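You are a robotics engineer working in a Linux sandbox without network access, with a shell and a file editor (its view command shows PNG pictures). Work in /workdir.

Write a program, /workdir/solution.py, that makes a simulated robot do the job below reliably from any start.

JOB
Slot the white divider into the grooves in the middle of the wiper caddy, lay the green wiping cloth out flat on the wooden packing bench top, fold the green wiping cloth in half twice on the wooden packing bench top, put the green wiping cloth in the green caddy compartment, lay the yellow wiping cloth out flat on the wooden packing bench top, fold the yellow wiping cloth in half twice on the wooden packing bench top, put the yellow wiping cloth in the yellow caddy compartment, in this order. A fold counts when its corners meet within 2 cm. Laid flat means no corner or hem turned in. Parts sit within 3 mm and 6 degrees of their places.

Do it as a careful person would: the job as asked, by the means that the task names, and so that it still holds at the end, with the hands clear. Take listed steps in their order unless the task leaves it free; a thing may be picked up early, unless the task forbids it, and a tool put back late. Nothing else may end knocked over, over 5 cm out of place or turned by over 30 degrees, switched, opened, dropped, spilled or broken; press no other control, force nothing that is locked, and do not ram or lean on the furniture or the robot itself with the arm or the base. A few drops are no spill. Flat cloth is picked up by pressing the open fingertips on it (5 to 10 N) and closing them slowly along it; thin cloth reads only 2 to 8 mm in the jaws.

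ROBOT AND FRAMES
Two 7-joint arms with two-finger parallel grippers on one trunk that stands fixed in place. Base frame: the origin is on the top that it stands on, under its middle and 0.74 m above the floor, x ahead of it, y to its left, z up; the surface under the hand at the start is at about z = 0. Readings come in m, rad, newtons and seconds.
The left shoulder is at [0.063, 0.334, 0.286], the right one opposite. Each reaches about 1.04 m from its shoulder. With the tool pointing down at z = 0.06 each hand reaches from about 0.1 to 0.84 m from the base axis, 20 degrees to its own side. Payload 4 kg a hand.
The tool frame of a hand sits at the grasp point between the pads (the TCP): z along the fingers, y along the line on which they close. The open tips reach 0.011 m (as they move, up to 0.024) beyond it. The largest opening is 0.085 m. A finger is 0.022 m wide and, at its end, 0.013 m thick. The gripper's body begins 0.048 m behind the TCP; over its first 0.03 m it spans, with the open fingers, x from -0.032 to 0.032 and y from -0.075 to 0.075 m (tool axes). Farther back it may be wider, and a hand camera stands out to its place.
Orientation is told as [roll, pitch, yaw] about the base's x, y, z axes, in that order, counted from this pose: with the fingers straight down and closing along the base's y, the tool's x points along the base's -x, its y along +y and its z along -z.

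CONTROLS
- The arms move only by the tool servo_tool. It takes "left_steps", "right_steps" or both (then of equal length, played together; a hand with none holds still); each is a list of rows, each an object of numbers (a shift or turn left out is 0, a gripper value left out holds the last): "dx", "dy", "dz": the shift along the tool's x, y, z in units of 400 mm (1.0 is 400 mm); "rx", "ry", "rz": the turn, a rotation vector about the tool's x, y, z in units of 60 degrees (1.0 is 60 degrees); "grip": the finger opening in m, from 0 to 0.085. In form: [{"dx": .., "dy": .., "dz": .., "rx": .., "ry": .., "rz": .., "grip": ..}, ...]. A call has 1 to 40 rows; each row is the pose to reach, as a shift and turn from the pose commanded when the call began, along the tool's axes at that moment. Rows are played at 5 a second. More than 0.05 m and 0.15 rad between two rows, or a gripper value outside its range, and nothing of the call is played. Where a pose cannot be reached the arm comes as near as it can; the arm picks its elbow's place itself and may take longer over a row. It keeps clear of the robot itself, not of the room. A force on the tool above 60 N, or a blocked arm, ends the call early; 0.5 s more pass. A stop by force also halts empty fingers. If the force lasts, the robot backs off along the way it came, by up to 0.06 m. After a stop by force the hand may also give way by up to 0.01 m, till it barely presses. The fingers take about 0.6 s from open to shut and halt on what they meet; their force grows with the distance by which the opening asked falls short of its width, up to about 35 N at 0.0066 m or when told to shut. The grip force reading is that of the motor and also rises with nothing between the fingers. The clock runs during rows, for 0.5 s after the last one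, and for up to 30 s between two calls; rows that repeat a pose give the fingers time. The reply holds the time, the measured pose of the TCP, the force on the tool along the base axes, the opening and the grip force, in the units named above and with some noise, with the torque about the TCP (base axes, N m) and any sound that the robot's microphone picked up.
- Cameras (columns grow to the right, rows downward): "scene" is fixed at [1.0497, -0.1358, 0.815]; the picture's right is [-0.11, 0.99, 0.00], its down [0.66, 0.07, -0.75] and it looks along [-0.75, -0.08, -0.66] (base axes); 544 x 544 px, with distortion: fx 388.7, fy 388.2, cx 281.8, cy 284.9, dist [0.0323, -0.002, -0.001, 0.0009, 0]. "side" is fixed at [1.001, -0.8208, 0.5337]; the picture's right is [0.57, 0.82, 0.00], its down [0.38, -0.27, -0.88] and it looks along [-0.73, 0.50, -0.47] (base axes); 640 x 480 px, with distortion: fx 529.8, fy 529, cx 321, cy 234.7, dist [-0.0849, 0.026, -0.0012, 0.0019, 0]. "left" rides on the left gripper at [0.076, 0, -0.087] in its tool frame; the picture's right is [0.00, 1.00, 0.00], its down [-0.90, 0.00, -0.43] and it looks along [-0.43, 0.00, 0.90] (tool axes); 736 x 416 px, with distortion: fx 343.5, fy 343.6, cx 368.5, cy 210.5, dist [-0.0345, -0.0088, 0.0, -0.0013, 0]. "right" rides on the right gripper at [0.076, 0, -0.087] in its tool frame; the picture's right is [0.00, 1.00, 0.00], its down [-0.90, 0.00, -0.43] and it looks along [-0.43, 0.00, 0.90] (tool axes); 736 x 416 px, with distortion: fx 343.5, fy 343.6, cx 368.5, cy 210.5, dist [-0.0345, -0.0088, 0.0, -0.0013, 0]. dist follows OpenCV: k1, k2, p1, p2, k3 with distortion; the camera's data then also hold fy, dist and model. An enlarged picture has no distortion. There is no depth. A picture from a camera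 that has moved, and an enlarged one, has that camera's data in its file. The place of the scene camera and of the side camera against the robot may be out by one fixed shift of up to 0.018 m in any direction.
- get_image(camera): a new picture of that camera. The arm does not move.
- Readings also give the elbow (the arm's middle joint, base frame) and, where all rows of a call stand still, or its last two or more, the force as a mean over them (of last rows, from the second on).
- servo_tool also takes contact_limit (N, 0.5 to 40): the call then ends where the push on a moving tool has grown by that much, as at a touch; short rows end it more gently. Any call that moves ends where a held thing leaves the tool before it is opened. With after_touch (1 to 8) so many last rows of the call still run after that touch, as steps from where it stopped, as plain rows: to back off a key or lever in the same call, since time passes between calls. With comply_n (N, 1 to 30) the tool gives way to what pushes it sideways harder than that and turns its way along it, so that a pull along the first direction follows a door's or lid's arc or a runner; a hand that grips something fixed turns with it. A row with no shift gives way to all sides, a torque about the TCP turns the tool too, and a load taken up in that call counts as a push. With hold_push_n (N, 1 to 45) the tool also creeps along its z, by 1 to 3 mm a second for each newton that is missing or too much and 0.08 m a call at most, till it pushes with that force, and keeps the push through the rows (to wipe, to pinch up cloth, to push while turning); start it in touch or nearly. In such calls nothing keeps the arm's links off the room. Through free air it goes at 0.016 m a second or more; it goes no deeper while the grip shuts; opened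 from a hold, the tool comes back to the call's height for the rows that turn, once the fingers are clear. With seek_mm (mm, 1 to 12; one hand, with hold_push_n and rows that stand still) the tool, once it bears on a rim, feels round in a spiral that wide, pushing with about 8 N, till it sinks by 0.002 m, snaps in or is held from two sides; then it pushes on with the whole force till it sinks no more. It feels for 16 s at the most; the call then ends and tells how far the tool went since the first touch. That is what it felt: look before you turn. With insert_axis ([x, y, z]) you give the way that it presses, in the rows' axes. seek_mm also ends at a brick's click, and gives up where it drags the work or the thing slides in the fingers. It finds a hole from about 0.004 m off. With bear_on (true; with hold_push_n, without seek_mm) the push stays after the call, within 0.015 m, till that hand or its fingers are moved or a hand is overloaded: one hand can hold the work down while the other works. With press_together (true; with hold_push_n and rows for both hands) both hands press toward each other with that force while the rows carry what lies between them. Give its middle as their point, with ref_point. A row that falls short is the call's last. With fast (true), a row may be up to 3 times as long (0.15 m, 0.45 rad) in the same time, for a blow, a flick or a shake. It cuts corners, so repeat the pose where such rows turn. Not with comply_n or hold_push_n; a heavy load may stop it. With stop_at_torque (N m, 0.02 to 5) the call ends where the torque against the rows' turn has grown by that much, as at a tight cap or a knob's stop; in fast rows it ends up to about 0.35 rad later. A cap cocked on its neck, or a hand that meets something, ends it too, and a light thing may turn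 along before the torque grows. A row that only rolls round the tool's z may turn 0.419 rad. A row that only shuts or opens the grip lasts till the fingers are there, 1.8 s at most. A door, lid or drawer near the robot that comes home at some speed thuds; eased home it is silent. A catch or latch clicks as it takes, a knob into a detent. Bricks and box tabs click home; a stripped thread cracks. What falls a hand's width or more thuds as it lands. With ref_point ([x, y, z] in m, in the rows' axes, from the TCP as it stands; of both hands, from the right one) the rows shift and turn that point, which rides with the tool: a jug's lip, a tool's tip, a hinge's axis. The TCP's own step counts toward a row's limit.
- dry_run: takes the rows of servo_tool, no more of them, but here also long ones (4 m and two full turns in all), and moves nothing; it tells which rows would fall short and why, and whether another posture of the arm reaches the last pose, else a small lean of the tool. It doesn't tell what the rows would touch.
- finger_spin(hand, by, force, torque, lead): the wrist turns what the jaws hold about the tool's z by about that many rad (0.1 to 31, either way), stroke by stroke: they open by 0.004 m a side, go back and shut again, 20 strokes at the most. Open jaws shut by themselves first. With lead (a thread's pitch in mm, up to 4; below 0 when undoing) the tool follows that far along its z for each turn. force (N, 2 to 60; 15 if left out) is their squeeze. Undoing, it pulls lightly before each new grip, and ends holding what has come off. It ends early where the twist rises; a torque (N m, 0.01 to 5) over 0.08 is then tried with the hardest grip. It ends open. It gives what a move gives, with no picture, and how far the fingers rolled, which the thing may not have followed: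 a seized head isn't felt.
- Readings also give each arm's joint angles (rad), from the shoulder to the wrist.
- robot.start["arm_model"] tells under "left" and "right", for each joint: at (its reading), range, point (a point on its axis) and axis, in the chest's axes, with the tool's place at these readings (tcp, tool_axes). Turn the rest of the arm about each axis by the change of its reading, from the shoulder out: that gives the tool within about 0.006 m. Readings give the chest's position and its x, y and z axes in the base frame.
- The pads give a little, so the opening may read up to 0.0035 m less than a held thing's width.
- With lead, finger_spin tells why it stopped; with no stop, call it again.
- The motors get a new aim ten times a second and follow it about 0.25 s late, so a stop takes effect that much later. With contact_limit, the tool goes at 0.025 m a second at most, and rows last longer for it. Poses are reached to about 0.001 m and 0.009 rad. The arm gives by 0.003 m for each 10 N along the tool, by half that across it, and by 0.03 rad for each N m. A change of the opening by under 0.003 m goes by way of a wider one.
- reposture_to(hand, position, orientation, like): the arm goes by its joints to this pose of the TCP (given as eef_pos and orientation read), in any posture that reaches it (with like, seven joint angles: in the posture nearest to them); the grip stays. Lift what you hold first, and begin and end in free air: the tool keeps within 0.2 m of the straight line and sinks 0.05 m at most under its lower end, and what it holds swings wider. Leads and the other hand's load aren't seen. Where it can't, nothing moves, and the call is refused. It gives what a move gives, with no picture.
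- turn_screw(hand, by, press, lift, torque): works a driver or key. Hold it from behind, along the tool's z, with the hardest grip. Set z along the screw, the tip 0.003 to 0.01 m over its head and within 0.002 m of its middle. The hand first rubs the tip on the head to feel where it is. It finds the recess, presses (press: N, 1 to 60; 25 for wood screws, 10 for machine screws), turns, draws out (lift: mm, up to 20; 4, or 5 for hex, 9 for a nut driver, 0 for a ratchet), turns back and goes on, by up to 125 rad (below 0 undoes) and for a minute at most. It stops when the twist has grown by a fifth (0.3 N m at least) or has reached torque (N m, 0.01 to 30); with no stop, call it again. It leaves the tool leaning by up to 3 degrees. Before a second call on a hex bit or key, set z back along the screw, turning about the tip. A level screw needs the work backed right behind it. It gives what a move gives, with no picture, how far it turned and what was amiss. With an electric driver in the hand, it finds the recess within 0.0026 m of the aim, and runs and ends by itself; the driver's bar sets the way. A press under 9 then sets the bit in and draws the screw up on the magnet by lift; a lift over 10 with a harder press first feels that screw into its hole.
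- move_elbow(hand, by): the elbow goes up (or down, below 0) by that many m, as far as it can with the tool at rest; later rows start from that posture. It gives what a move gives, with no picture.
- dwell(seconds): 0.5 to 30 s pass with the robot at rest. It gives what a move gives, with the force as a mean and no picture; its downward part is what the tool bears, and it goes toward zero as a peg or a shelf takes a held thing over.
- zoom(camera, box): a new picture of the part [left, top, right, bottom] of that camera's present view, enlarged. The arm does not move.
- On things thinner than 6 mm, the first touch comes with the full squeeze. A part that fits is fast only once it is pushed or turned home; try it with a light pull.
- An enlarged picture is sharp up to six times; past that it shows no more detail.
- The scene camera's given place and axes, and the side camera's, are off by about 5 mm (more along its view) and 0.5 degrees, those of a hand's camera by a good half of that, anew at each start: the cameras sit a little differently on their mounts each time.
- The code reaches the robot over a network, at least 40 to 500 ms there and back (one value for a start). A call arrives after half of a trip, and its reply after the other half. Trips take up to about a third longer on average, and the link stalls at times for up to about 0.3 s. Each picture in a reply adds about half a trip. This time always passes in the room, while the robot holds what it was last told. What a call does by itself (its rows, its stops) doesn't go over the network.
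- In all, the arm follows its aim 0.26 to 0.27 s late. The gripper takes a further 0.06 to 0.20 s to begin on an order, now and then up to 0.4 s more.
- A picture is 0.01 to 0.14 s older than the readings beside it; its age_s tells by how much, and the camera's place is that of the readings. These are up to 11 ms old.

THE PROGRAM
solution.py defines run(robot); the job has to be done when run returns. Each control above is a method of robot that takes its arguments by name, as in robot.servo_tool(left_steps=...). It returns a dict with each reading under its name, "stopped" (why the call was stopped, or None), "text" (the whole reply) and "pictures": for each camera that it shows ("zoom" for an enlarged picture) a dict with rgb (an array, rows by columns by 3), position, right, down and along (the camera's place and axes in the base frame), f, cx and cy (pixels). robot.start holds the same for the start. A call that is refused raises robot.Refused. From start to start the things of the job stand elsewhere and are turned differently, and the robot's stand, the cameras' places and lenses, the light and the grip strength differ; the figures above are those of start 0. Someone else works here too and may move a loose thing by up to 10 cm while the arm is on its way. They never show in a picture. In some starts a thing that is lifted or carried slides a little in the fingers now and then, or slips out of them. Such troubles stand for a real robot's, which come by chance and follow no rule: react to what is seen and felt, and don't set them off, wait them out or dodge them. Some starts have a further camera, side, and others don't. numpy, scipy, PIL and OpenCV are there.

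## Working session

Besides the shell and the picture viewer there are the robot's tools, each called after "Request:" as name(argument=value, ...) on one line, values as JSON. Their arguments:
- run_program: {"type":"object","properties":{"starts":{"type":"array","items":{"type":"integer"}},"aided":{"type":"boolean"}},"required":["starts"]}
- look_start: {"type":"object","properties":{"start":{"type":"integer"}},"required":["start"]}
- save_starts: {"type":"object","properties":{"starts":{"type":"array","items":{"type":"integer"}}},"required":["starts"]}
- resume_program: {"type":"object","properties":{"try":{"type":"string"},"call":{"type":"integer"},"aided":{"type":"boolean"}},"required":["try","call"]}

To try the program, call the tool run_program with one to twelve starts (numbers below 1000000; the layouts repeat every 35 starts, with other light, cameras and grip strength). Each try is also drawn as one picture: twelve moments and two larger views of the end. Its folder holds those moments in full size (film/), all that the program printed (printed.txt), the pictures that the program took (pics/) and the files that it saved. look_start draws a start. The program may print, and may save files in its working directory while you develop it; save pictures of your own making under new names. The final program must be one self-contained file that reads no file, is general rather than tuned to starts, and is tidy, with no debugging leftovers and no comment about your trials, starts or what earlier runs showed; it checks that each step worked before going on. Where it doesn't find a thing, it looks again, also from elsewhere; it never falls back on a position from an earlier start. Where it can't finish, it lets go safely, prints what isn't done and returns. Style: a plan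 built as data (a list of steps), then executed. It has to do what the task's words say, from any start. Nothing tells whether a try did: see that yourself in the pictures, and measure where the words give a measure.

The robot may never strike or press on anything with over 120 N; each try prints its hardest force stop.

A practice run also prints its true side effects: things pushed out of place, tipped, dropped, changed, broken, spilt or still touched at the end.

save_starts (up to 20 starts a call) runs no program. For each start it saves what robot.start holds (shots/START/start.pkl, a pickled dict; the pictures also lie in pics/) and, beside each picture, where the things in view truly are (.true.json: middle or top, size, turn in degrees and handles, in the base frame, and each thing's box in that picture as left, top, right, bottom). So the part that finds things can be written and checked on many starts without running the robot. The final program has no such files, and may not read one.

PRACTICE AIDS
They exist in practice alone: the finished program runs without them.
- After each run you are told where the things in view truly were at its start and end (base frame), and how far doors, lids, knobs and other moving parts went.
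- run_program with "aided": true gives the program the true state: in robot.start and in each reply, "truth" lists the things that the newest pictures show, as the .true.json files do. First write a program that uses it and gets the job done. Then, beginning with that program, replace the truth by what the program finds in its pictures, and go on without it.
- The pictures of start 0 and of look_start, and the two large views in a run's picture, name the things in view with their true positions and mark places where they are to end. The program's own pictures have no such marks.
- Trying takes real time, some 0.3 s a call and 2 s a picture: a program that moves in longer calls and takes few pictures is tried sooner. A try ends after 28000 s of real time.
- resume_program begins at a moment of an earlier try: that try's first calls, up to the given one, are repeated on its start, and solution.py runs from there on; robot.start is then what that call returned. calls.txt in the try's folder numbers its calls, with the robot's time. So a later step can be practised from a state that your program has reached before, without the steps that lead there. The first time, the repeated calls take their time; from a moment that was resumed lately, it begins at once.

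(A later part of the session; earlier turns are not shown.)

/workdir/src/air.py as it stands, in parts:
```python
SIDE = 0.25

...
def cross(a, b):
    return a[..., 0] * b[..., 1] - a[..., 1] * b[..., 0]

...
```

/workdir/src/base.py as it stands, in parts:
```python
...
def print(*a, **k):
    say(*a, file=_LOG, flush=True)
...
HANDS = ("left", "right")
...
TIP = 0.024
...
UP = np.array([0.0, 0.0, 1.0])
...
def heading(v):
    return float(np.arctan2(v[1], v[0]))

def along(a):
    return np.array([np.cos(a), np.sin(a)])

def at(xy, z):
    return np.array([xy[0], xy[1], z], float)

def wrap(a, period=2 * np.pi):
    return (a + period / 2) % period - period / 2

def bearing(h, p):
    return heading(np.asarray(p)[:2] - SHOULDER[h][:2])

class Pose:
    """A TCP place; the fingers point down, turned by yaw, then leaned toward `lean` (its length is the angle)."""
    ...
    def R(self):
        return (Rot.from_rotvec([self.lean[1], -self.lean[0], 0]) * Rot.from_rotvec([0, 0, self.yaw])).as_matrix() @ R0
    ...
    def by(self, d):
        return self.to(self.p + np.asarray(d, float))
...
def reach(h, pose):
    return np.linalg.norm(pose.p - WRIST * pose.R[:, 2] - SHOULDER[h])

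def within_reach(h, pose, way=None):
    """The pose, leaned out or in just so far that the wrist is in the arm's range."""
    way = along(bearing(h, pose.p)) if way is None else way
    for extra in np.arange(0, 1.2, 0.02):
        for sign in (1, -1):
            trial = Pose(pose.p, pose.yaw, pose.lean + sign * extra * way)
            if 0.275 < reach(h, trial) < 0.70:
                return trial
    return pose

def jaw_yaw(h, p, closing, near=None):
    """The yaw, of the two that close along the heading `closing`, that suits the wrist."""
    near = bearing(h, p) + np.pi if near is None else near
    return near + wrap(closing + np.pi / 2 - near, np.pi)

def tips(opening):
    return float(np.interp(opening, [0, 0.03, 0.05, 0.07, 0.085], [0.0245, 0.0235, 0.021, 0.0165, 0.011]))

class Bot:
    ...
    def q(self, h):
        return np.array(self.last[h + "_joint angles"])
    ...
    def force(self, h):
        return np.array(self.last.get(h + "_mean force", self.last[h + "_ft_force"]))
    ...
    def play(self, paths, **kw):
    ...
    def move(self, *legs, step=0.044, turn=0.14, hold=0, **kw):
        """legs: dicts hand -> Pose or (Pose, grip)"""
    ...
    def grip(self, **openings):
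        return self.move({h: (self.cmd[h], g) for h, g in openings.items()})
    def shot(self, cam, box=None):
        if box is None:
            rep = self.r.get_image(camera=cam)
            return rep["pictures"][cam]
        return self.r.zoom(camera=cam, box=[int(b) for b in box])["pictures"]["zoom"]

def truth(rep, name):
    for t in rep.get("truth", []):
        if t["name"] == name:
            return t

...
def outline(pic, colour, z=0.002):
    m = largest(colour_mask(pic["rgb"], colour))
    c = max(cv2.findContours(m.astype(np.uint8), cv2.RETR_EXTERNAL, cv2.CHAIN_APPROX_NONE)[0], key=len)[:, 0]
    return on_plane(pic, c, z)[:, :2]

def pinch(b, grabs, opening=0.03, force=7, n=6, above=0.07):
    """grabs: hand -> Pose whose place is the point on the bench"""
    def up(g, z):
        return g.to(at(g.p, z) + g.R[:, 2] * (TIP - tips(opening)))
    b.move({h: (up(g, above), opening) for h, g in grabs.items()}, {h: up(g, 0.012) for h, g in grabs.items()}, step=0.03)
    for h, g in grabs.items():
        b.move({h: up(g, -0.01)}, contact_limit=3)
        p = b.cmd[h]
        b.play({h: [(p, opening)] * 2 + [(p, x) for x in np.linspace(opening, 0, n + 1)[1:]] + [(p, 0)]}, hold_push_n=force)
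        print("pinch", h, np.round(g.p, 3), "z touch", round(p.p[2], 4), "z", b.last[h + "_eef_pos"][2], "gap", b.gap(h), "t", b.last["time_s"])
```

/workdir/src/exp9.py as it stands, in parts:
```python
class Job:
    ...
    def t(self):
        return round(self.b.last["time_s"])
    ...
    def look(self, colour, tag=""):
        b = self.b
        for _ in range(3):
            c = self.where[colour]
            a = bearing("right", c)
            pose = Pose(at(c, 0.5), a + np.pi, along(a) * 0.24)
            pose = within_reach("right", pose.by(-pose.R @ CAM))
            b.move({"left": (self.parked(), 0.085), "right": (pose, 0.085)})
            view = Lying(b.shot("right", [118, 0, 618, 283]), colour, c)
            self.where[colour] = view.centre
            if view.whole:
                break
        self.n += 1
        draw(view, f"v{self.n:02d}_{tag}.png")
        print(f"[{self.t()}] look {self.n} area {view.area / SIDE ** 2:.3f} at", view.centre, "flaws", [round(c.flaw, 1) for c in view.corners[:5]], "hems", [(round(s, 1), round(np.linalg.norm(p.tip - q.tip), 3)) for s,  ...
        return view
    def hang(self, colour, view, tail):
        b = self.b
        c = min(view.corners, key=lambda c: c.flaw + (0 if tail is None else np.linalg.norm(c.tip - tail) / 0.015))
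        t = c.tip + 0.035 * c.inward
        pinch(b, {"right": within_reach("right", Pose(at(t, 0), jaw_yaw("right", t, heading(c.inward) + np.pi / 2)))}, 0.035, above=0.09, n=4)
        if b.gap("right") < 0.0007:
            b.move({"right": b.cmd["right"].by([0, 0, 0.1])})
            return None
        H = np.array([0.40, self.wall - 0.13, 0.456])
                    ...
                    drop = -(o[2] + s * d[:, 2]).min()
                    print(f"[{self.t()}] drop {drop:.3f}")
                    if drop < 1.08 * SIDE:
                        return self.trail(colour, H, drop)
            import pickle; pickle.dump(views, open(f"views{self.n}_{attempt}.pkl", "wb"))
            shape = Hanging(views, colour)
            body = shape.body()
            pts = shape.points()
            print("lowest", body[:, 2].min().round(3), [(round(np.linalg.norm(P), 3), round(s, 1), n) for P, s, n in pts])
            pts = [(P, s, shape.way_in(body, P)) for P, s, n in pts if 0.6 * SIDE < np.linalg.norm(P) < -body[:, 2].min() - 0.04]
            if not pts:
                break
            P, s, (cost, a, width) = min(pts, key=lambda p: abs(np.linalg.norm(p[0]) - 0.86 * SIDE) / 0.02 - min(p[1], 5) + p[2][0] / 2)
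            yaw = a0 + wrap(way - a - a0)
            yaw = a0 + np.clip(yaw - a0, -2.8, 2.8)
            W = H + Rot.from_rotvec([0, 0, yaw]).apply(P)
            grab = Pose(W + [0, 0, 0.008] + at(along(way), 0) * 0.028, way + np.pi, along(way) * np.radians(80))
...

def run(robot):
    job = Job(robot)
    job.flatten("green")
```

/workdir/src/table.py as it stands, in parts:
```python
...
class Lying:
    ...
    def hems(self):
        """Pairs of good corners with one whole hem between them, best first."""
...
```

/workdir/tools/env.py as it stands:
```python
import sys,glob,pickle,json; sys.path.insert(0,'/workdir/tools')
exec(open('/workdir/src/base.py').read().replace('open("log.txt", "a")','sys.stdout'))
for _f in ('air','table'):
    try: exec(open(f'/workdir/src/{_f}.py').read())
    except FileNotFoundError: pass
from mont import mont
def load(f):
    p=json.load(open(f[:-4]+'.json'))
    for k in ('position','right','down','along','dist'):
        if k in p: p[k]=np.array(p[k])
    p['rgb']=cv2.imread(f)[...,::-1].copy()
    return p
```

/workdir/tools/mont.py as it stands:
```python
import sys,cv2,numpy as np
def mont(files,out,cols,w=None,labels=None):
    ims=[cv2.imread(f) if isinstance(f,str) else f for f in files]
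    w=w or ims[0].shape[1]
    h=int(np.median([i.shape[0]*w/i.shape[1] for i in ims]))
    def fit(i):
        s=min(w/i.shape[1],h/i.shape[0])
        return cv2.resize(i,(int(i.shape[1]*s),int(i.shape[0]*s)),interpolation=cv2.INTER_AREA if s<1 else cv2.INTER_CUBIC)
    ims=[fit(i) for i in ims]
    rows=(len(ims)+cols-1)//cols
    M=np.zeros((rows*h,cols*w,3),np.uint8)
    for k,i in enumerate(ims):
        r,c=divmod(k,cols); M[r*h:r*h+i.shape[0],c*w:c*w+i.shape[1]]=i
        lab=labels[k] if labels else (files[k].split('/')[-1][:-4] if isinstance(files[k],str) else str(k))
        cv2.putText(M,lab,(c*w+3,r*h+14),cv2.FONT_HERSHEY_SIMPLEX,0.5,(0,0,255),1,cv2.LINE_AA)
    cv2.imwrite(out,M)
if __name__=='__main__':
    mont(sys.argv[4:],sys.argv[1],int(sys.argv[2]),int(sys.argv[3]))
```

```bash
cd /workdir; cat > tools/show.sh <<'EOF'
#!/bin/bash
# usage: show.sh NNN [width] [cols]: logs + montage of the v*.png of run NNN
cd /workdir; N=$1
python3 - "$N" "${2:-260}" "${3:-6}" <<'PY'
import sys,glob,re; sys.path.insert(0,'tools')
from mont import mont
F=[];Lb=[]
for d in sorted(glob.glob(f'runs/{sys.argv[1]}_start*'),key=lambda d:int(d.split('start')[1])):
    for f in sorted(glob.glob(d+'/v[0-9]*.png')):
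        F.append(f);Lb.append('s'+d.split('start')[1]+' '+f.split('/')[-1][1:-4])
mont(F,'view/a.png',int(sys.argv[3]),int(sys.argv[2]),Lb)
PY
EOF
chmod +x tools/show.sh; tools/show.sh 012 300 5; for d in runs/012_*; do echo == $d; cut -c1-230 $d/log.txt; done
```

```text
== runs/012_start1
[4] look 1 area 0.534 at [ 0.437 -0.629] flaws [np.float64(1.2), np.float64(2.6), np.float64(16.8)] hems []
pinch right [ 0.409 -0.53   0.   ] z touch 0.0009 z 0.0257 gap 0.0021 t 17.1
[26] drop 0.293
lowest -0.304 [(np.float64(0.316), np.float64(6.1), 5), (np.float64(0.215), np.float64(4.3), 3), (np.float64(0.223), np.float64(1.4), 2), (np.float64(0.246), np.float64(1.2), 2)]
[64] grab dist 0.215 score 4.3 cost 1.2 width 0.040 gap 0.0021
[69] taut 0.184 True 0.0021 0.0021
[ 1.04   0.876 -0.309  1.813 -1.065 -0.241  1.52 ] [-0.377  0.531  0.225  2.426 -0.368  0.291 -0.634]
[81] look 2 area 1.034 at [ 0.368 -0.378] flaws [np.float64(1.3), np.float64(1.6), np.float64(6.2), np.float64(8.5), np.float64(15.5)] hems [(np.float64(2.7), np.float64(0.269)), (np.float64(8.4), np.float64(0.265)), (np.float64(1
pinch left [ 0.482 -0.289  0.   ] z touch 0.0048 z 0.0264 gap 0.0 t 90.5
pinch right [ 0.261 -0.278  0.   ] z touch 0.0054 z 0.0267 gap 0.0 t 94.1
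[101] look 3 area 1.027 at [ 0.368 -0.38 ] flaws [np.float64(1.2), np.float64(1.7), np.float64(5.1), np.float64(6.4)] hems [(np.float64(2.6), np.float64(0.259)), (np.float64(6.9), np.float64(0.227)), (np.float64(8.3), np.float64(0
pinch left [ 0.482 -0.29   0.   ] z touch 0.0049 z 0.0263 gap 0.0002 t 109.8
pinch right [ 0.269 -0.275  0.   ] z touch 0.0054 z 0.0262 gap 0.0 t 114.0
[121] look 4 area 1.029 at [ 0.368 -0.38 ] flaws [np.float64(1.3), np.float64(1.5), np.float64(4.4), np.float64(6.2)] hems [(np.float64(2.4), np.float64(0.258)), (np.float64(6.1), np.float64(0.228)), (np.float64(8.1), np.float64(0
pinch left [ 0.484 -0.293  0.   ] z touch 0.0054 z 0.0262 gap 0.0 t 130.5
pinch right [ 0.272 -0.274  0.   ] z touch 0.0049 z 0.026 gap 0.0 t 134.7
[142] look 5 area 1.031 at [ 0.37  -0.381] flaws [np.float64(1.2), np.float64(1.6), np.float64(4.2), np.float64(6.4)] hems [(np.float64(2.5), np.float64(0.258)), (np.float64(5.8), np.float64(0.23)), (np.float64(8.3), np.float64(0.
pinch right [ 0.276 -0.273  0.   ] z touch 0.0049 z 0.0262 gap 0.0 t 149.1
[153] look 6 area 1.036 at [ 0.367 -0.382] flaws [np.float64(1.2), np.float64(1.2), np.float64(4.7), np.float64(6.4)] hems [(np.float64(2.4), np.float64(0.267)), (np.float64(6.6), np.float64(0.223)), (np.float64(8.3), np.float64(0
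pinch left [ 0.484 -0.295  0.   ] z touch 0.0052 z 0.0263 gap 0.0001 t 162.1
pinch right [ 0.263 -0.28   0.   ] z touch 0.0055 z 0.0266 gap 0.0 t 166.3
== runs/012_start2
[4] look 1 area 0.340 at [ 0.437 -0.719] flaws [np.float64(2.3), np.float64(5.2), np.float64(6.0), np.float64(7.5), np.float64(10.4)] hems [(np.float64(14.9), np.float64(0.22))]
pinch right [ 0.521 -0.713  0.   ] z touch 0.0009 z 0.0258 gap 0.0027 t 14.1
[26] drop 0.255
[37] look 2 area 0.414 at [ 0.407 -0.459] flaws [np.float64(3.2), np.float64(5.5), np.float64(6.4), np.float64(6.5), np.float64(13.3)] hems [(np.float64(8.0), np.float64(0.221))]
pinch right [ 0.363 -0.419  0.   ] z touch 0.0019 z 0.0277 gap 0.0039 t 46.6
[56] drop 0.255
[68] look 3 area 0.442 at [ 0.399 -0.507] flaws [np.float64(3.7), np.float64(4.8), np.float64(7.1), np.float64(9.1), np.float64(14.1)] hems [(np.float64(9.0), np.float64(0.266)), (np.float64(16.8), np.float64(0.219))]
pinch right [ 0.362 -0.401  0.   ] z touch 0.0016 z 0.0264 gap 0.0024 t 77.2
[87] drop 0.274
lowest -0.276 [(np.float64(0.229), np.float64(4.4), 3), (np.float64(0.213), np.float64(3.2), 3), (np.float64(0.236), np.float64(3.1), 3), (np.float64(0.285), np.float64(1.6), 2), (np.float64(0.225), np.float64(2.4), 2), (np.float6
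[118] grab dist 0.229 score 4.4 cost 2.5 width 0.048 gap 0.0
lowest -0.32 [(np.float64(0.239), np.float64(8.3), 6), (np.float64(0.328), np.float64(7.2), 7), (np.float64(0.311), np.float64(3.0), 4), (np.float64(0.281), np.float64(2.4), 2), (np.float64(0.276), np.float64(2.3), 3), (np.float64
[167] grab dist 0.239 score 8.3 cost 1.3 width 0.046 gap 0.0032
[172] taut 0.190 True 0.0032 0.002
[ 1.117  0.853 -0.182  1.843 -0.688 -0.187  1.094] [-0.723  0.546 -0.22   2.423  0.445  0.272 -1.468]
[183] look 4 area 0.556 at [ 0.318 -0.337] flaws [np.float64(3.0), np.float64(5.3), np.float64(7.7), np.float64(10.1), np.float64(10.2)] hems [(np.float64(6.3), np.float64(0.257)), (np.float64(9.6), np.float64(0.226)), (np.float64
pinch left [ 0.261 -0.284  0.   ] z touch 0.0032 z 0.027 gap 0.0 t 197.8
pinch right [ 0.259 -0.482  0.   ] z touch 0.0015 z 0.026 gap 0.0054 t 207.1
[215] look 5 area 0.564 at [ 0.317 -0.337] flaws [np.float64(1.9), np.float64(6.4), np.float64(7.8), np.float64(8.8), np.float64(9.3)] hems [(np.float64(7.4), np.float64(0.258)), (np.float64(9.9), np.float64(0.225)), (np.float64(1
pinch right [ 0.261 -0.282  0.   ] z touch 0.0058 z 0.0268 gap 0.0 t 230.0
[235] look 6 area 0.553 at [ 0.313 -0.339] flaws [np.float64(4.2), np.float64(6.5), np.float64(7.9), np.float64(13.4)] hems [(np.float64(7.7), np.float64(0.254)), (np.float64(9.8), np.float64(0.229)), (np.float64(15.6), np.float64
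pinch right [ 0.254 -0.29   0.   ] z touch 0.0077 z 0.0275 gap 0.0 t 244.8
== runs/012_start3
[4] look 1 area 0.432 at [ 0.436 -0.604] flaws [np.float64(3.3), np.float64(3.7), np.float64(7.8), np.float64(8.0), np.float64(10.0)] hems []
pinch right [ 0.529 -0.608  0.   ] z touch 0.001 z 0.0256 gap 0.0 t 17.2
[22] look 2 area 0.440 at [ 0.436 -0.605] flaws [np.float64(3.9), np.float64(4.4), np.float64(4.9), np.float64(8.1), np.float64(10.0)] hems []
pinch right [ 0.452 -0.539  0.   ] z touch 0.0017 z 0.0272 gap 0.0081 t 34.2
  t=35.5 n=34 left p=[0.419 0.1   0.3  ] err=178.0mm 1.826 f=[0.4, 0.2, -0.3] gap=0.0852 q=[ 0.17  0.33 -0.56  1.45  0.18  1.4  -0.1 ] stop=stopped in row 3 (right hand): the held thing left the tool; the commanded pose is now the
  t=35.5 n=34 right p=[ 0.453 -0.539  0.053] err=467.5mm 2.788 f=[-0.6, 0.8, 1.4] gap=0.0 q=[-0.49  0.62  0.    1.83 -0.    0.68  1.45] stop=stopped in row 3 (right hand): the held thing left the tool; the commanded pose is now th
slipped
[41] look 3 area 0.440 at [ 0.437 -0.606] flaws [np.float64(3.8), np.float64(3.9), np.float64(8.2), np.float64(8.4), np.float64(9.7)] hems []
pinch right [ 0.535 -0.606  0.   ] z touch 0.0009 z 0.0256 gap 0.0024 t 50.2
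[61] drop 0.370
lowest -0.3 [(np.float64(0.312), np.float64(5.8), 6), (np.float64(0.231), np.float64(2.7), 3), (np.float64(0.215), np.float64(2.7), 3), (np.float64(0.2), np.float64(2.0), 2), (np.float64(0.204), np.float64(1.9), 2)]
[90] grab dist 0.215 score 2.7 cost 1.5 width 0.042 gap 0.0028
[95] taut 0.224 True 0.0028 0.0019
  t=100.5 n=20 left p=[ 0.275 -0.258  0.016] err=9.4mm 0.018 f=[3.2, -1.7, 9.2] gap=0.0028 q=[ 1.18  0.81 -0.06  1.9  -0.25 -0.18  0.62] stop=None
[ 1.183  0.813 -0.058  1.897 -0.248 -0.178  0.616] [-0.511  0.531  0.148  2.416 -0.281  0.262 -0.656]
  t=104.1 n=4 left p=[ 0.247 -0.256  0.142] err=8.0mm 0.015 f=[0.1, 0.4, 0.3] gap=0.0346 q=[ 1.36  0.53  0.13  1.84 -0.27  0.2   0.56] stop=None
[107] look 4 area 0.709 at [ 0.337 -0.335] flaws [np.float64(1.0), np.float64(5.7), np.float64(6.9), np.float64(7.2), np.float64(12.1)] hems [(np.float64(6.6), np.float64(0.252)), (np.float64(10.4), np.float64(0.266)), (np.float64
pinch left [ 0.345 -0.215  0.   ] z touch 0.0015 z 0.0255 gap 0.0 t 115.1
pinch right [ 0.428 -0.399  0.   ] z touch 0.0015 z 0.0258 gap 0.0024 t 118.9
[126] look 5 area 0.688 at [ 0.342 -0.336] flaws [np.float64(2.5), np.float64(5.6), np.float64(6.1), np.float64(7.1), np.float64(15.3)] hems [(np.float64(6.2), np.float64(0.249)), (np.float64(9.0), np.float64(0.262)), (np.float64(
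pinch left [ 0.353 -0.218  0.   ] z touch 0.0014 z 0.0255 gap 0.0 t 135.2
pinch right [ 0.434 -0.4    0.   ] z touch 0.0014 z 0.0256 gap 0.002 t 139.2
[146] look 6 area 0.675 at [ 0.347 -0.336] flaws [np.float64(2.8), np.float64(5.7), np.float64(6.2), np.float64(7.0), np.float64(13.9)] hems [(np.float64(7.4), np.float64(0.244)), (np.float64(8.2), np.float64(0.257)), (np.float64(
pinch right [ 0.438 -0.398  0.   ] z touch 0.001 z 0.0255 gap 0.0028 t 153.3
[163] drop 0.254
== runs/012_start8
[6] look 1 area 0.513 at [ 0.377 -0.312] flaws [np.float64(0.9), np.float64(6.1), np.float64(7.0), np.float64(10.7), np.float64(12.1)] hems [(np.float64(9.7), np.float64(0.213))]
pinch right [ 0.312 -0.238  0.   ] z touch 0.001 z 0.0257 gap 0.0024 t 13.8
  t=18.3 n=24 left p=[0.442 0.405 0.32 ] err=80.7mm 1.033 f=[-0.4, -0.4, -0.1] gap=0.0851 q=[-0.6   0.4  -0.12  1.37 -0.35  1.68  2.25] stop=None
```

View /workdir/view/a.png

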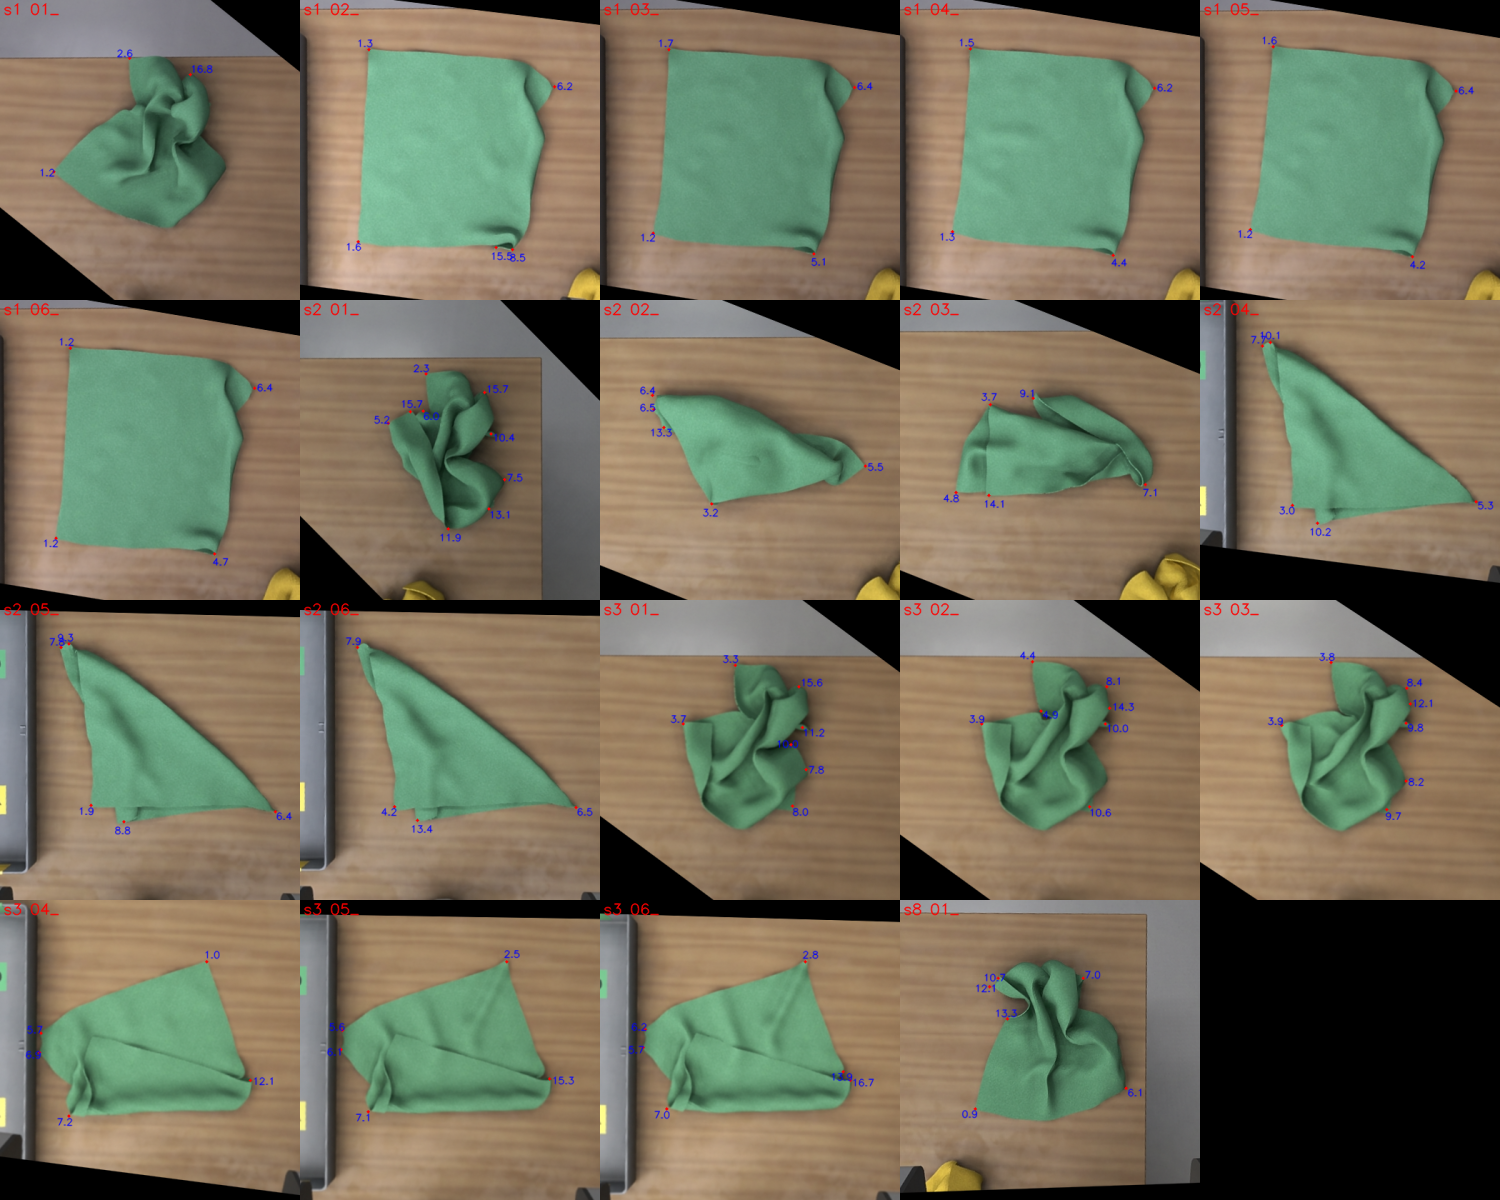

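```bash
cd /workdir && grep -n "zoom" runs/012_start1/calls.txt | head -3; cat >> src/base.py <<'EOF'

def r3(x):
    return np.round(x, 3).tolist()
EOF
python3 - <<'EOF'
s=open('/workdir/src/exp9.py').read()
s=s[:s.index("def run(robot):")]
s+='''
def run(robot):
    job = Job.__new__(Job)
    job.b = b = Bot(robot); job.wall = -0.178; job.spot = np.array([0.375, -0.368]); job.where = {"green": job.spot}; job.n = 0
    view = job.look("green")
    if view.area < 0.8 * SIDE ** 2: return
    def test(t, closing, opening, force, wait, n, shift=0.0):
        g = within_reach("right", Pose(at(t, 0), jaw_yaw("right", t, closing)))
        b.move({"right": (g.by([0, 0, 0.04]), opening)}, {"right": g.by([0, 0, 0.012])})
        b.move({"right": g.by([0, 0, -0.01])}, contact_limit=3)
        p = b.cmd["right"]; z0 = p.p[2]; f0 = b.force("right")[2]
        b.play({"right": [(p, opening)] * wait}, hold_push_n=force)
        p = b.cmd["right"]; z1 = p.p[2]; f1 = b.force("right")[2]
        b.play({"right": [(p, x) for x in np.linspace(opening, 0, n + 1)[1:]] + [(p, 0)]}, hold_push_n=force)
        gap = b.gap("right"); f2 = b.force("right")[2]; z2 = b.cmd["right"].p[2]
        b.move({"right": g.by([0, 0, 0.03])})
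        print(f"[{job.t()}] open {opening} F {force} wait {wait} n {n} z {z0:.4f} {z1:.4f} {z2:.4f} f {f0:.1f} {f1:.1f} {f2:.1f} gap {gap} lifted {b.gap('right')} top {truth(b.last, 'green wiping cloth')['top_z']}")
        b.move({"right": g.by([0, 0, 0.006])}, {"right": (g.by([0, 0, 0.006]), 0.04)}, {"right": g.by([0, 0, 0.04])})
    c = view.centre
    test(c + [0.06, 0.06], 0, 0.03, 7, 4, 4)
    test(c + [-0.06, 0.06], 0, 0.02, 7, 4, 4)
    test(c + [0.06, -0.04], np.pi / 4, 0.03, 10, 4, 8)
    test(c + [-0.06, -0.04], np.pi / 2, 0.04, 5, 4, 4)
    job.look("green")
'''
open('/workdir/src/exp10.py','w').write(s)
EOF
cat src/base.py src/air.py src/table.py src/exp10.py > solution.py; python3 tools/mont.py view/a.png 3 500 $(ls runs/012_start[123]/pics/*scene.png | grep -v 000_ | head -3)
```

```text
2:2 4.5 s zoom
35:35 81.3 s zoom
44:44 100.9 s zoom
```

View /workdir/view/a.png

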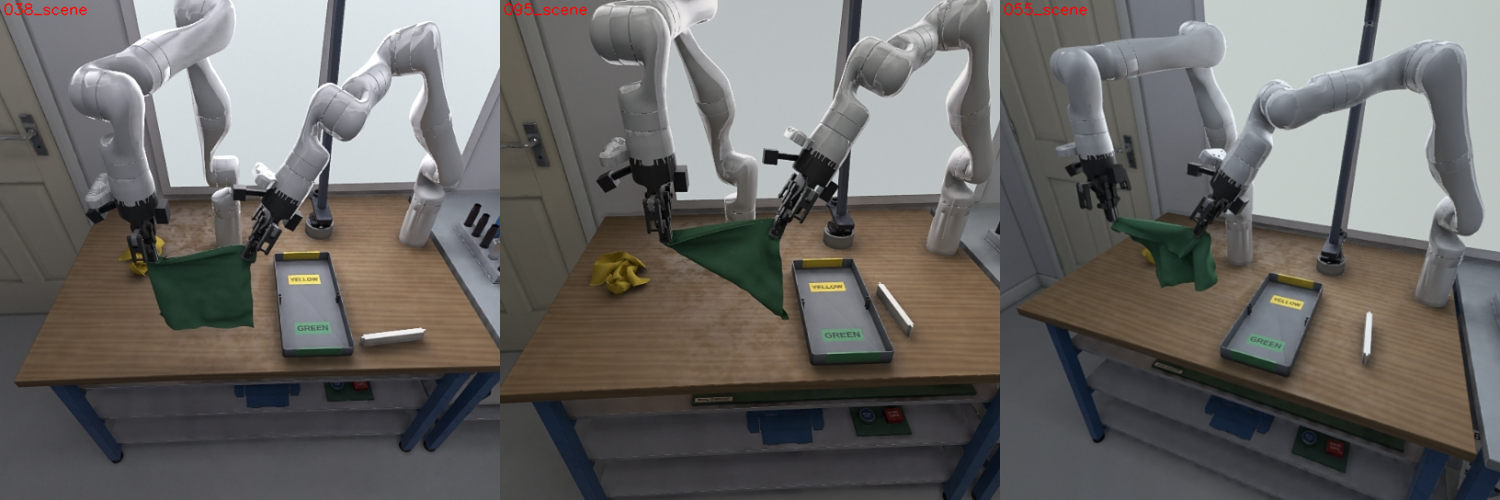

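Request:
resume_program(try="012_start1", call=34, aided=true)

```text
start 1: the program ran to its end; ended at 143 s after 28 calls; force stops 0; side effects: none; picture: runs/013_start1/film.png
truly, at the start (base frame, m): white divider middle [0.487, 0.121, 0.018], turned 96.0 degrees; green wiping cloth middle [0.454, -0.647, 0.015]; wooden packing bench top top [0.17, -0.225, 0.0], turned -90.0 degrees; green caddy compartment top [0.44, -0.085, 0.004], turned 90.0 degrees; yellow wiping cloth middle [0.125, -0.607, 0.021]; yellow caddy compartment top [0.25, -0.085, 0.004], turned 90.0 degrees; wiper caddy middle [0.345, -0.085, 0.02], turned 90.0 degrees
truly, at the end (base frame, m): white divider middle [0.487, 0.121, 0.018], turned 96.0 degrees; green wiping cloth middle [0.375, -0.395, 0.006]; wooden packing bench top top [0.17, -0.225, 0.0], turned -90.0 degrees; green caddy compartment top [0.44, -0.085, 0.004], turned 90.0 degrees; yellow wiping cloth middle [0.125, -0.607, 0.021]; yellow caddy compartment top [0.25, -0.085, 0.004], turned 90.0 degrees; wiper caddy middle [0.345, -0.085, 0.02], turned 90.0 degrees
```

```bash
cd /workdir; tools/show.sh 013 400 3; cut -c1-200 runs/013_start1/log.txt
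```

```text
[75] look 1 area 0.981 at [ 0.376 -0.375] flaws [np.float64(1.2), np.float64(2.0), np.float64(3.7), np.float64(10.9)] hems [(np.float64(4.5), np.float64(0.237)), (np.float64(13.6), np.float64(0.26))]
[86] open 0.03 F 7 wait 4 n 4 z 0.0010 0.0007 0.0014 f 1.7 7.2 7.2 gap 0.0074 lifted 0.0019 top 0.049
[106] open 0.02 F 7 wait 4 n 4 z 0.0027 0.0024 0.0014 f 0.9 6.2 6.8 gap 0.0 lifted 0.0 top 0.024
[123] open 0.03 F 10 wait 4 n 8 z 0.0012 0.0009 0.0015 f 1.4 8.8 9.8 gap 0.0014 lifted 0.001 top 0.03
[138] open 0.04 F 5 wait 4 n 4 z -0.0001 -0.0002 0.0015 f 1.6 4.4 5.0 gap 0.0019 lifted 0.0019 top 0.058
[143] look 2 area 0.840 at [ 0.384 -0.383] flaws [np.float64(1.7), np.float64(1.9), np.float64(2.5), np.float64(12.9), np.float64(14.3)] hems [(np.float64(3.0), np.float64(0.264)), (np.float64(4.2), n
```

View /workdir/view/a.png

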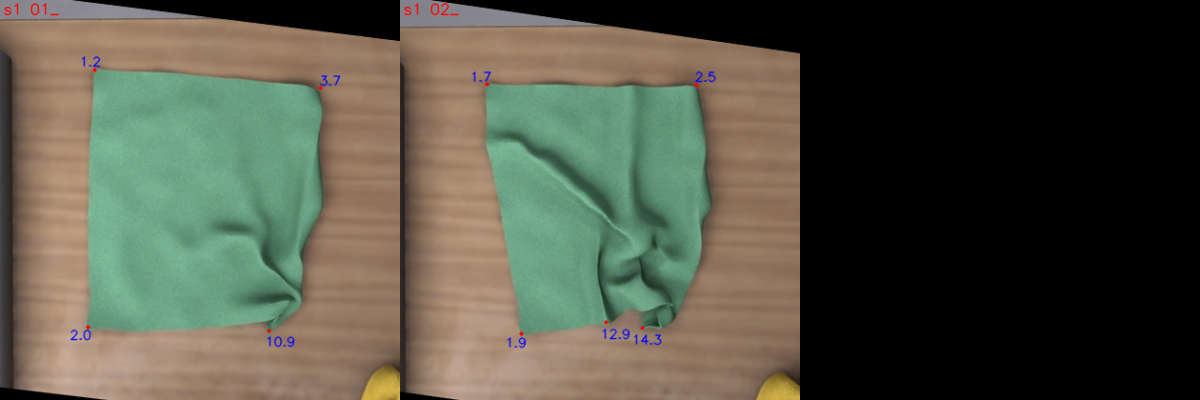

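```bash
cd /workdir && awk '{printf "%s:%s ", $1,$2}' runs/013_start1/calls.txt | cut -c330-; python3 - <<'EOF'
s=open('/workdir/src/exp9.py').read()
s=s.replace('"flaws", [round(c.flaw, 1) for c in view.corners[:5]], "hems", [(round(s, 1), round(np.linalg.norm(p.tip - q.tip), 3)) for s, p, q in view.hems()]','"flaws", np.round([c.flaw for c in view.corners[:5]], 1), "hems", [r3((s, np.linalg.norm(p.tip - q.tip))) for s, p, q in view.hems()[:4]]')
s=s.replace('[(round(np.linalg.norm(P), 3), round(s, 1), n) for P, s, n in pts]','[r3((np.linalg.norm(P), round(s, 1))) for P, s, n in pts[:6]]')
open('/workdir/src/exp9.py','w').write(s)
s=s[:s.index("def run(robot):")]
s+='''
def run(robot):
    job = Job.__new__(Job)
    job.b = b = Bot(robot); job.wall = -0.178; job.spot = np.array([0.375, -0.368]); job.where = {"green": job.spot}; job.n = 0
    view = job.look("green")
    def test(t, closing, opening, force, n, shift=0.0):
        g = within_reach("right", Pose(at(t, 0), jaw_yaw("right", t, heading(closing))))
        b.move({"right": (g.by([0, 0, 0.03]), opening)}, {"right": g.by([0, 0, 0.008])})
        b.move({"right": g.by([0, 0, -0.01])}, contact_limit=3)
        p = b.cmd["right"]; z0 = p.p[2]; f0 = b.force("right")[2]
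        b.play({"right": [(p, opening)] * 3}, hold_push_n=force)
        p = b.cmd["right"]; z1 = p.p[2]; f1 = b.force("right")[2]
        b.shot("right", [248, 230, 488, 365])
        path = [(p.by(at(closing * shift * (opening - x) / 2, 0)), x) for x in np.linspace(opening, 0, n + 1)[1:]]
        b.play({"right": path + path[-1:]}, hold_push_n=force)
        gap = b.gap("right"); f2 = b.force("right")[2]; z2 = b.cmd["right"].p[2]
        g = b.cmd["right"]
        b.move({"right": g.by([0, 0, 0.012])})
        b.shot("right", [248, 230, 488, 365])
        print(f"[{job.t()}] open {opening} F {force} n {n} z {z0:.4f} {z1:.4f} {z2:.4f} f {f0:.1f} {f1:.1f} {f2:.1f} gap {gap} lifted {b.gap('right')} top {truth(b.last, 'green wiping cloth')['top_z']}")
        b.move({"right": g.by([0, 0, 0.004])}, {"right": (g.by([0, 0, 0.004]), 0.04)}, {"right": g.by([0, 0, 0.04])})
    A, B, C = view.corners[:3]
    test(A.tip + A.inward * 0.034, A.inward, 0.035, 8, 8, 1)
    test(B.tip + B.back * 0.028 + B.ahead * 0.013, B.back, 0.035, 8, 8, 1)
    test(C.tip + C.back * 0.022 + C.ahead * 0.015, C.back, 0.045, 8, 8, 1)
    job.look("green")
'''
open('/workdir/src/exp10.py','w').write(s)
EOF
cat src/base.py src/air.py src/table.py src/exp10.py > solution.py
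```

```text
8 44:91.2 45:92.7 46:104.6 47:105.6 48:107.7 49:112.0 50:113.5 51:115.0 52:122.5 53:123.4 54:125.2 55:127.3 56:128.6 57:130.1 58:137.4 59:138.3 60:140.1 61:142.7 62:142.9 
```

Request:
resume_program(try="012_start1", call=34, aided=true)

```text
start 1: the program ran to its end; ended at 120 s after 29 calls; force stops 0; side effects: none; picture: runs/014_start1/film.png
truly, at the start (base frame, m): white divider middle [0.487, 0.121, 0.018], turned 96.0 degrees; green wiping cloth middle [0.454, -0.647, 0.015]; wooden packing bench top top [0.17, -0.225, 0.0], turned -90.0 degrees; green caddy compartment top [0.44, -0.085, 0.004], turned 90.0 degrees; yellow wiping cloth middle [0.125, -0.607, 0.021]; yellow caddy compartment top [0.25, -0.085, 0.004], turned 90.0 degrees; wiper caddy middle [0.345, -0.085, 0.02], turned 90.0 degrees
truly, at the end (base frame, m): white divider middle [0.487, 0.121, 0.018], turned 96.0 degrees; green wiping cloth middle [0.367, -0.391, 0.004]; wooden packing bench top top [0.17, -0.225, 0.0], turned -90.0 degrees; green caddy compartment top [0.44, -0.085, 0.004], turned 90.0 degrees; yellow wiping cloth middle [0.125, -0.607, 0.021]; yellow caddy compartment top [0.25, -0.085, 0.004], turned 90.0 degrees; wiper caddy middle [0.345, -0.085, 0.02], turned 90.0 degrees
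```

```bash
cd /workdir; cut -c1-200 runs/014_start1/log.txt; awk '{printf "%s:%s ", $1,$2}' runs/014_start1/calls.txt | cut -c260-; python3 tools/mont.py view/a.png 4 400 $(ls runs/014_start1/pics/*zoom.png | tail -7 | head -6) runs/014_start1/v0*.png
```

```text
[75] look 1 area 0.981 at [ 0.376 -0.375] flaws [ 1.2  2.1  3.7 10.6] hems [[4.46, 0.237], [13.249, 0.26]]
[85] open 0.035 F 8 n 8 z 0.0007 0.0004 0.0015 f 2.0 7.3 6.0 gap 0.0015 lifted 0.001 top 0.022
[98] open 0.035 F 8 n 8 z 0.0055 0.0053 0.0029 f 1.7 6.3 6.9 gap 0.0 lifted 0.0 top 0.023
[114] open 0.045 F 8 n 8 z 0.0003 -0.0002 0.0031 f 1.3 5.8 8.9 gap 0.0085 lifted 0.0026 top 0.037
[120] look 2 area 0.964 at [ 0.37  -0.378] flaws [ 1.1  1.3  2.5  7.6 14.1] hems [[2.258, 0.268], [4.17, 0.22], [8.727, 0.248], [9.889, 0.217]]
35:75.0 36:75.2 37:78.2 38:79.6 39:80.9 40:81.1 41:83.7 42:84.6 43:84.8 44:86.6 45:91.7 46:92.8 47:94.2 48:94.6 49:97.3 50:98.2 51:98.4 52:100.3 53:105.2 54:107.1 55:108.4 56:109.7 57:109.9 58:112.5 59:113.9 60:114.1 61:115.9 62:119.6 63:119.8 
```

View /workdir/view/a.png

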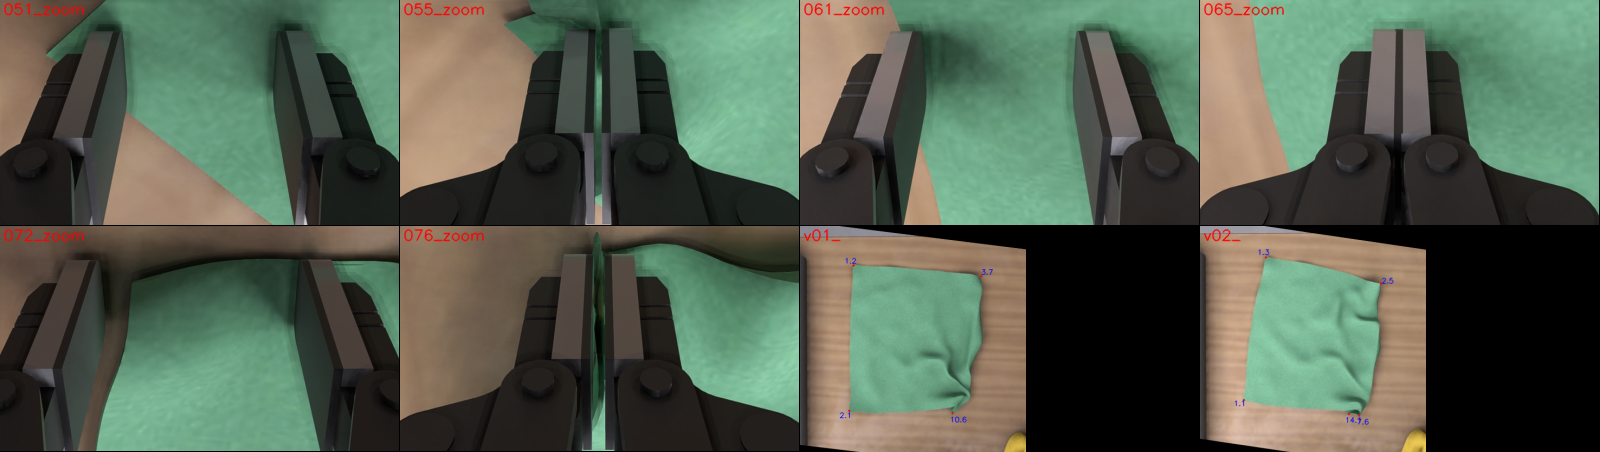

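```bash
cd /workdir && python3 - <<'EOF'
exec(open('tools/env.py').read())
s=pickle.load(open('shots/0/start.pkl','rb'))
m=s['arm_model']['right']
for j in (m['joints'] if 'joints' in m else m): print(j if not isinstance(j,str) else (j,m[j]))
for h,t in (("left",(0.482,-0.289)),("right",(0.261,-0.278)),("right",(0.27,-0.262)),("right",(0.465,-0.275)),("left",(0.345,-0.215))):
    print(h,t,np.degrees(np.linalg.norm(within_reach(h,Pose(at(t,0),0)).lean)).round(1))
EOF
```

```text
('at', [-0.33161, 0.14643, 0.35535, 1.56992, -0.05131, 1.43431, -2.45114])
('range', [[-3.05433, 3.05433], [-2.19911, 2.19911], [-3.05433, 3.05433], [0.03491, 2.53073], [-3.05433, 3.05433], [-2.04204, 2.04204], [-3.05433, 3.05433]])
('point', [[0.06, -0.33, -0.1283], [0.0582, -0.3351, 0.0], [0.0852, -0.3511, 0.2082], [0.1182, -0.3562, 0.416], [0.2814, -0.4828, 0.3873], [0.3625, -0.5495, 0.3729], [0.3626, -0.5493, 0.2055]])
('axis', [[0.0, 0.0, 1.0], [0.3256, 0.9455, 0.0], [-0.1379, 0.0475, -0.9893], [0.6307, 0.7743, -0.0508], [-0.7638, 0.631, 0.1359], [0.6369, 0.7709, 0.0], [-0.0001, 0.0001, 1.0]])
('slides', [False, False, False, False, False, False, False])
('tcp', [0.3626, -0.5494, 0.0634])
('tool_axes', [[-1.0, 0.0001, -0.0001], [0.0001, 1.0, -0.0001], [0.0001, -0.0001, -1.0]])
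left (0.482, -0.289) 9.2
right (0.261, -0.278) 11.5
right (0.27, -0.262) 9.2
right (0.465, -0.275) 0.0
left (0.345, -0.215) 0.0
```

```bash
cd /workdir
python3 - <<'EOF'
s=open('/workdir/src/base.py').read()
a=s.index("def pinch(b"); e=s.index("def r3")
s=s[:a]+'''def pinch_pose(h, spot, closing, near=None):
    """Both fingertips on the bench about `spot`, closing along the given level direction; None if out of reach."""
    side = np.array([-closing[1], closing[0]])
    for lean in sorted(np.arange(-0.5, 0.51, 0.02), key=abs):
        pose = Pose(at(spot + side * np.clip(lean / 10, -0.008, 0.008), 0.011 * abs(np.sin(lean))), jaw_yaw(h, spot, heading(closing), near), side * lean)
        if 0.258 < reach(h, pose) and reach(h, pose.by([0, 0, 0.03])) < 0.722:
            return pose

def pinch(b, grabs, opening=0.035, force=8, n=8, above=0.06, still=None):
    """grabs: hand -> Pose on the bench; still: hand -> direction toward the finger that is to stay where it is."""
    def up(g, z):
        return g.by(z * UP + g.R[:, 2] * (TIP - tips(opening)))
    b.move({h: (within_reach(h, up(g, above)), opening) for h, g in grabs.items()}, {h: up(g, 0.008) for h, g in grabs.items()}, step=0.035)
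    b.play({h: [(up(g, 0.004), opening)] * 6 for h, g in grabs.items()}, hold_push_n=force)
    print("press", [(r3(b.cmd[h].p), r3(b.force(h))) for h in grabs])
    gaps = np.r_[np.linspace(opening, 0, n + 1)[1:], 0]
    b.play({h: [(b.cmd[h].by(at(still[h], 0) * (opening - x) / 2 if still else 0), x) for x in gaps] for h in grabs}, hold_push_n=force)
    print(f"[{b.last['time_s']:.0f}] pinch", [(r3(b.cmd[h].p), b.gap(h)) for h in grabs])

'''+s[e:]
s=s.replace("0.275 < reach(h, trial) < 0.70","0.265 < reach(h, trial) < 0.71")
open('/workdir/src/base.py','w').write(s)
s=open('/workdir/src/air.py').read().replace("SIDE = 0.25","SIDE = 0.265")
open('/workdir/src/air.py','w').write(s)
s=open('/workdir/src/exp9.py').read()
s=s[:s.index("    def hang(")]
s+='''
    def pair(self, held, mid, turn, z):
        """The held poses moved as one body: their middle to mid, turned about it."""
        c = np.mean([p.p[:2] for p in held.values()], 0)
        T = Rot.from_rotvec([0, 0, turn])
        return {h: within_reach(h, Pose(at(mid, z) + T.apply(at(p.p[:2] - c, 0)), p.yaw + turn)) for h, p in held.items()}
    def relay(self, colour, view, hem):
        b = self.b
        _, p, q = hem
        if (p.tip - q.tip) @ [0.3, 1] < 0:
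            p, q = q, p
        turn = wrap(np.pi / 2 - heading(p.tip - q.tip))
        corners = {"left": p, "right": q}
        grabs = {h: pinch_pose(h, c.tip + 0.034 * c.inward, c.inward, bearing(h, c.tip) + np.pi - turn / 2) for h, c in corners.items()}
        pinch(b, grabs, still={h: c.inward for h, c in corners.items()})
        held = {h: b.cmd[h] for h in HANDS}
        way = -1 if cross(p.tip - q.tip, p.inward + q.inward) < 0 else 1
        mid = (held["left"].p + held["right"].p)[:2] / 2
        end = self.spot + [way * (SIDE / 2 - 0.036), 0]
        goal = end - [way * 0.24, 0]
        b.move(self.pair(held, mid, 0, 0.05), *[self.pair(held, mid + (goal - mid) * k / 3, turn * k / 3, 0.17 + 0.04 * k) for k in range(4)], step=0.035, hold=2)
        b.shot("scene")
        print(b.q("left"), b.q("right"), b.gap("left"), b.gap("right"), b.force("left"))
        b.move(self.pair(held, goal, turn, 0.235), self.pair(held, end - [way * 0.03, 0], turn, 0.025), self.pair(held, end, turn, 0.004), step=0.022)
        T = Rot.from_rotvec([0, 0, turn])
        b.play({h: [(b.cmd[h].by(-T.apply(at(c.inward, 0)) * x / 2), x) for x in (0.01, 0.02, 0.03, 0.04, 0.04)] for h, c in corners.items()})
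        b.move({h: within_reach(h, b.cmd[h].by([0, 0, 0.12])) for h in HANDS})
        self.where[colour] = self.spot
    def axes(self, view):
        rect = cv2.minAreaRect(view.outline.astype(np.float32))
        a = wrap(np.radians(rect[2]), np.pi / 2)
        u, v = along(a), along(a + np.pi / 2)
        s, t = view.outline @ u, view.outline @ v
        lo, hi = np.percentile(s, [8, 92]), np.percentile(t, [8, 92])
        print("rect", r3(a), r3(np.diff(lo)), r3(np.diff(hi)))
        return u * lo.mean() + v * hi.mean(), u, v, np.diff(lo)[0], np.diff(hi)[0]

def run(robot):
    job = Job.__new__(Job)
    job.b = b = Bot(robot); job.wall = -0.178; job.spot = np.array([0.375, -0.368]); job.where = {"green": job.spot}; job.n = 0
    view = job.look("green")
    job.relay("green", view, view.hems()[0])
    view = job.look("green")
    c, u, v, lu, lv = job.axes(view)
    grabs = {h: pinch_pose(h, c + s * v * (lv / 2 - 0.025), u) for h, s in (("left", 1), ("right", -1))}
    pinch(b, grabs, opening=0.04)
    held = {h: b.cmd[h] for h in HANDS}
    turn = -heading(u)
    b.move(job.pair(held, c, 0, 0.1), job.pair(held, job.spot - [0.03, 0], turn, 0.15), step=0.025, hold=2)
    b.shot("scene"); b.shot("side")
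    b.move(job.pair(held, job.spot + [-0.03, 0], turn, 0.13), job.pair(held, job.spot + [0.08, 0], turn, 0.02), job.pair(held, job.spot + [0.1, 0], turn, 0.008), step=0.02)
    b.grip(left=0.03, right=0.03)
    b.move(job.pair(held, job.spot + [0.12, 0], turn, 0.03), job.pair(held, job.spot + [0.12, 0], turn, 0.12))
    view = job.look("green")
    b.shot("side", [100, 200, 500, 480])
    c, u, v, lu, lv = job.axes(view)
    pinch(b, {"right": pinch_pose("right", c, v, np.pi)}, opening=0.045)
    held = {"right": b.cmd["right"]}
    b.move(job.pair(held, c, 0, 0.16), step=0.025, hold=2)
    b.shot("scene"); b.shot("side")
    b.move(job.pair(held, c, 0, 0.135), job.pair(held, c - v * 0.12, 0, 0.02), job.pair(held, c - v * 0.14, 0, 0.01), step=0.02)
    b.grip(right=0.03)
    b.move(job.pair(held, c - v * 0.16, 0, 0.03), job.pair(held, c - v * 0.16, 0, 0.12))
    view = job.look("green")
'''
open('/workdir/src/exp11.py','w').write(s)
EOF
cat src/base.py src/air.py src/table.py src/exp11.py > solution.py
```

```text
(no output)
```

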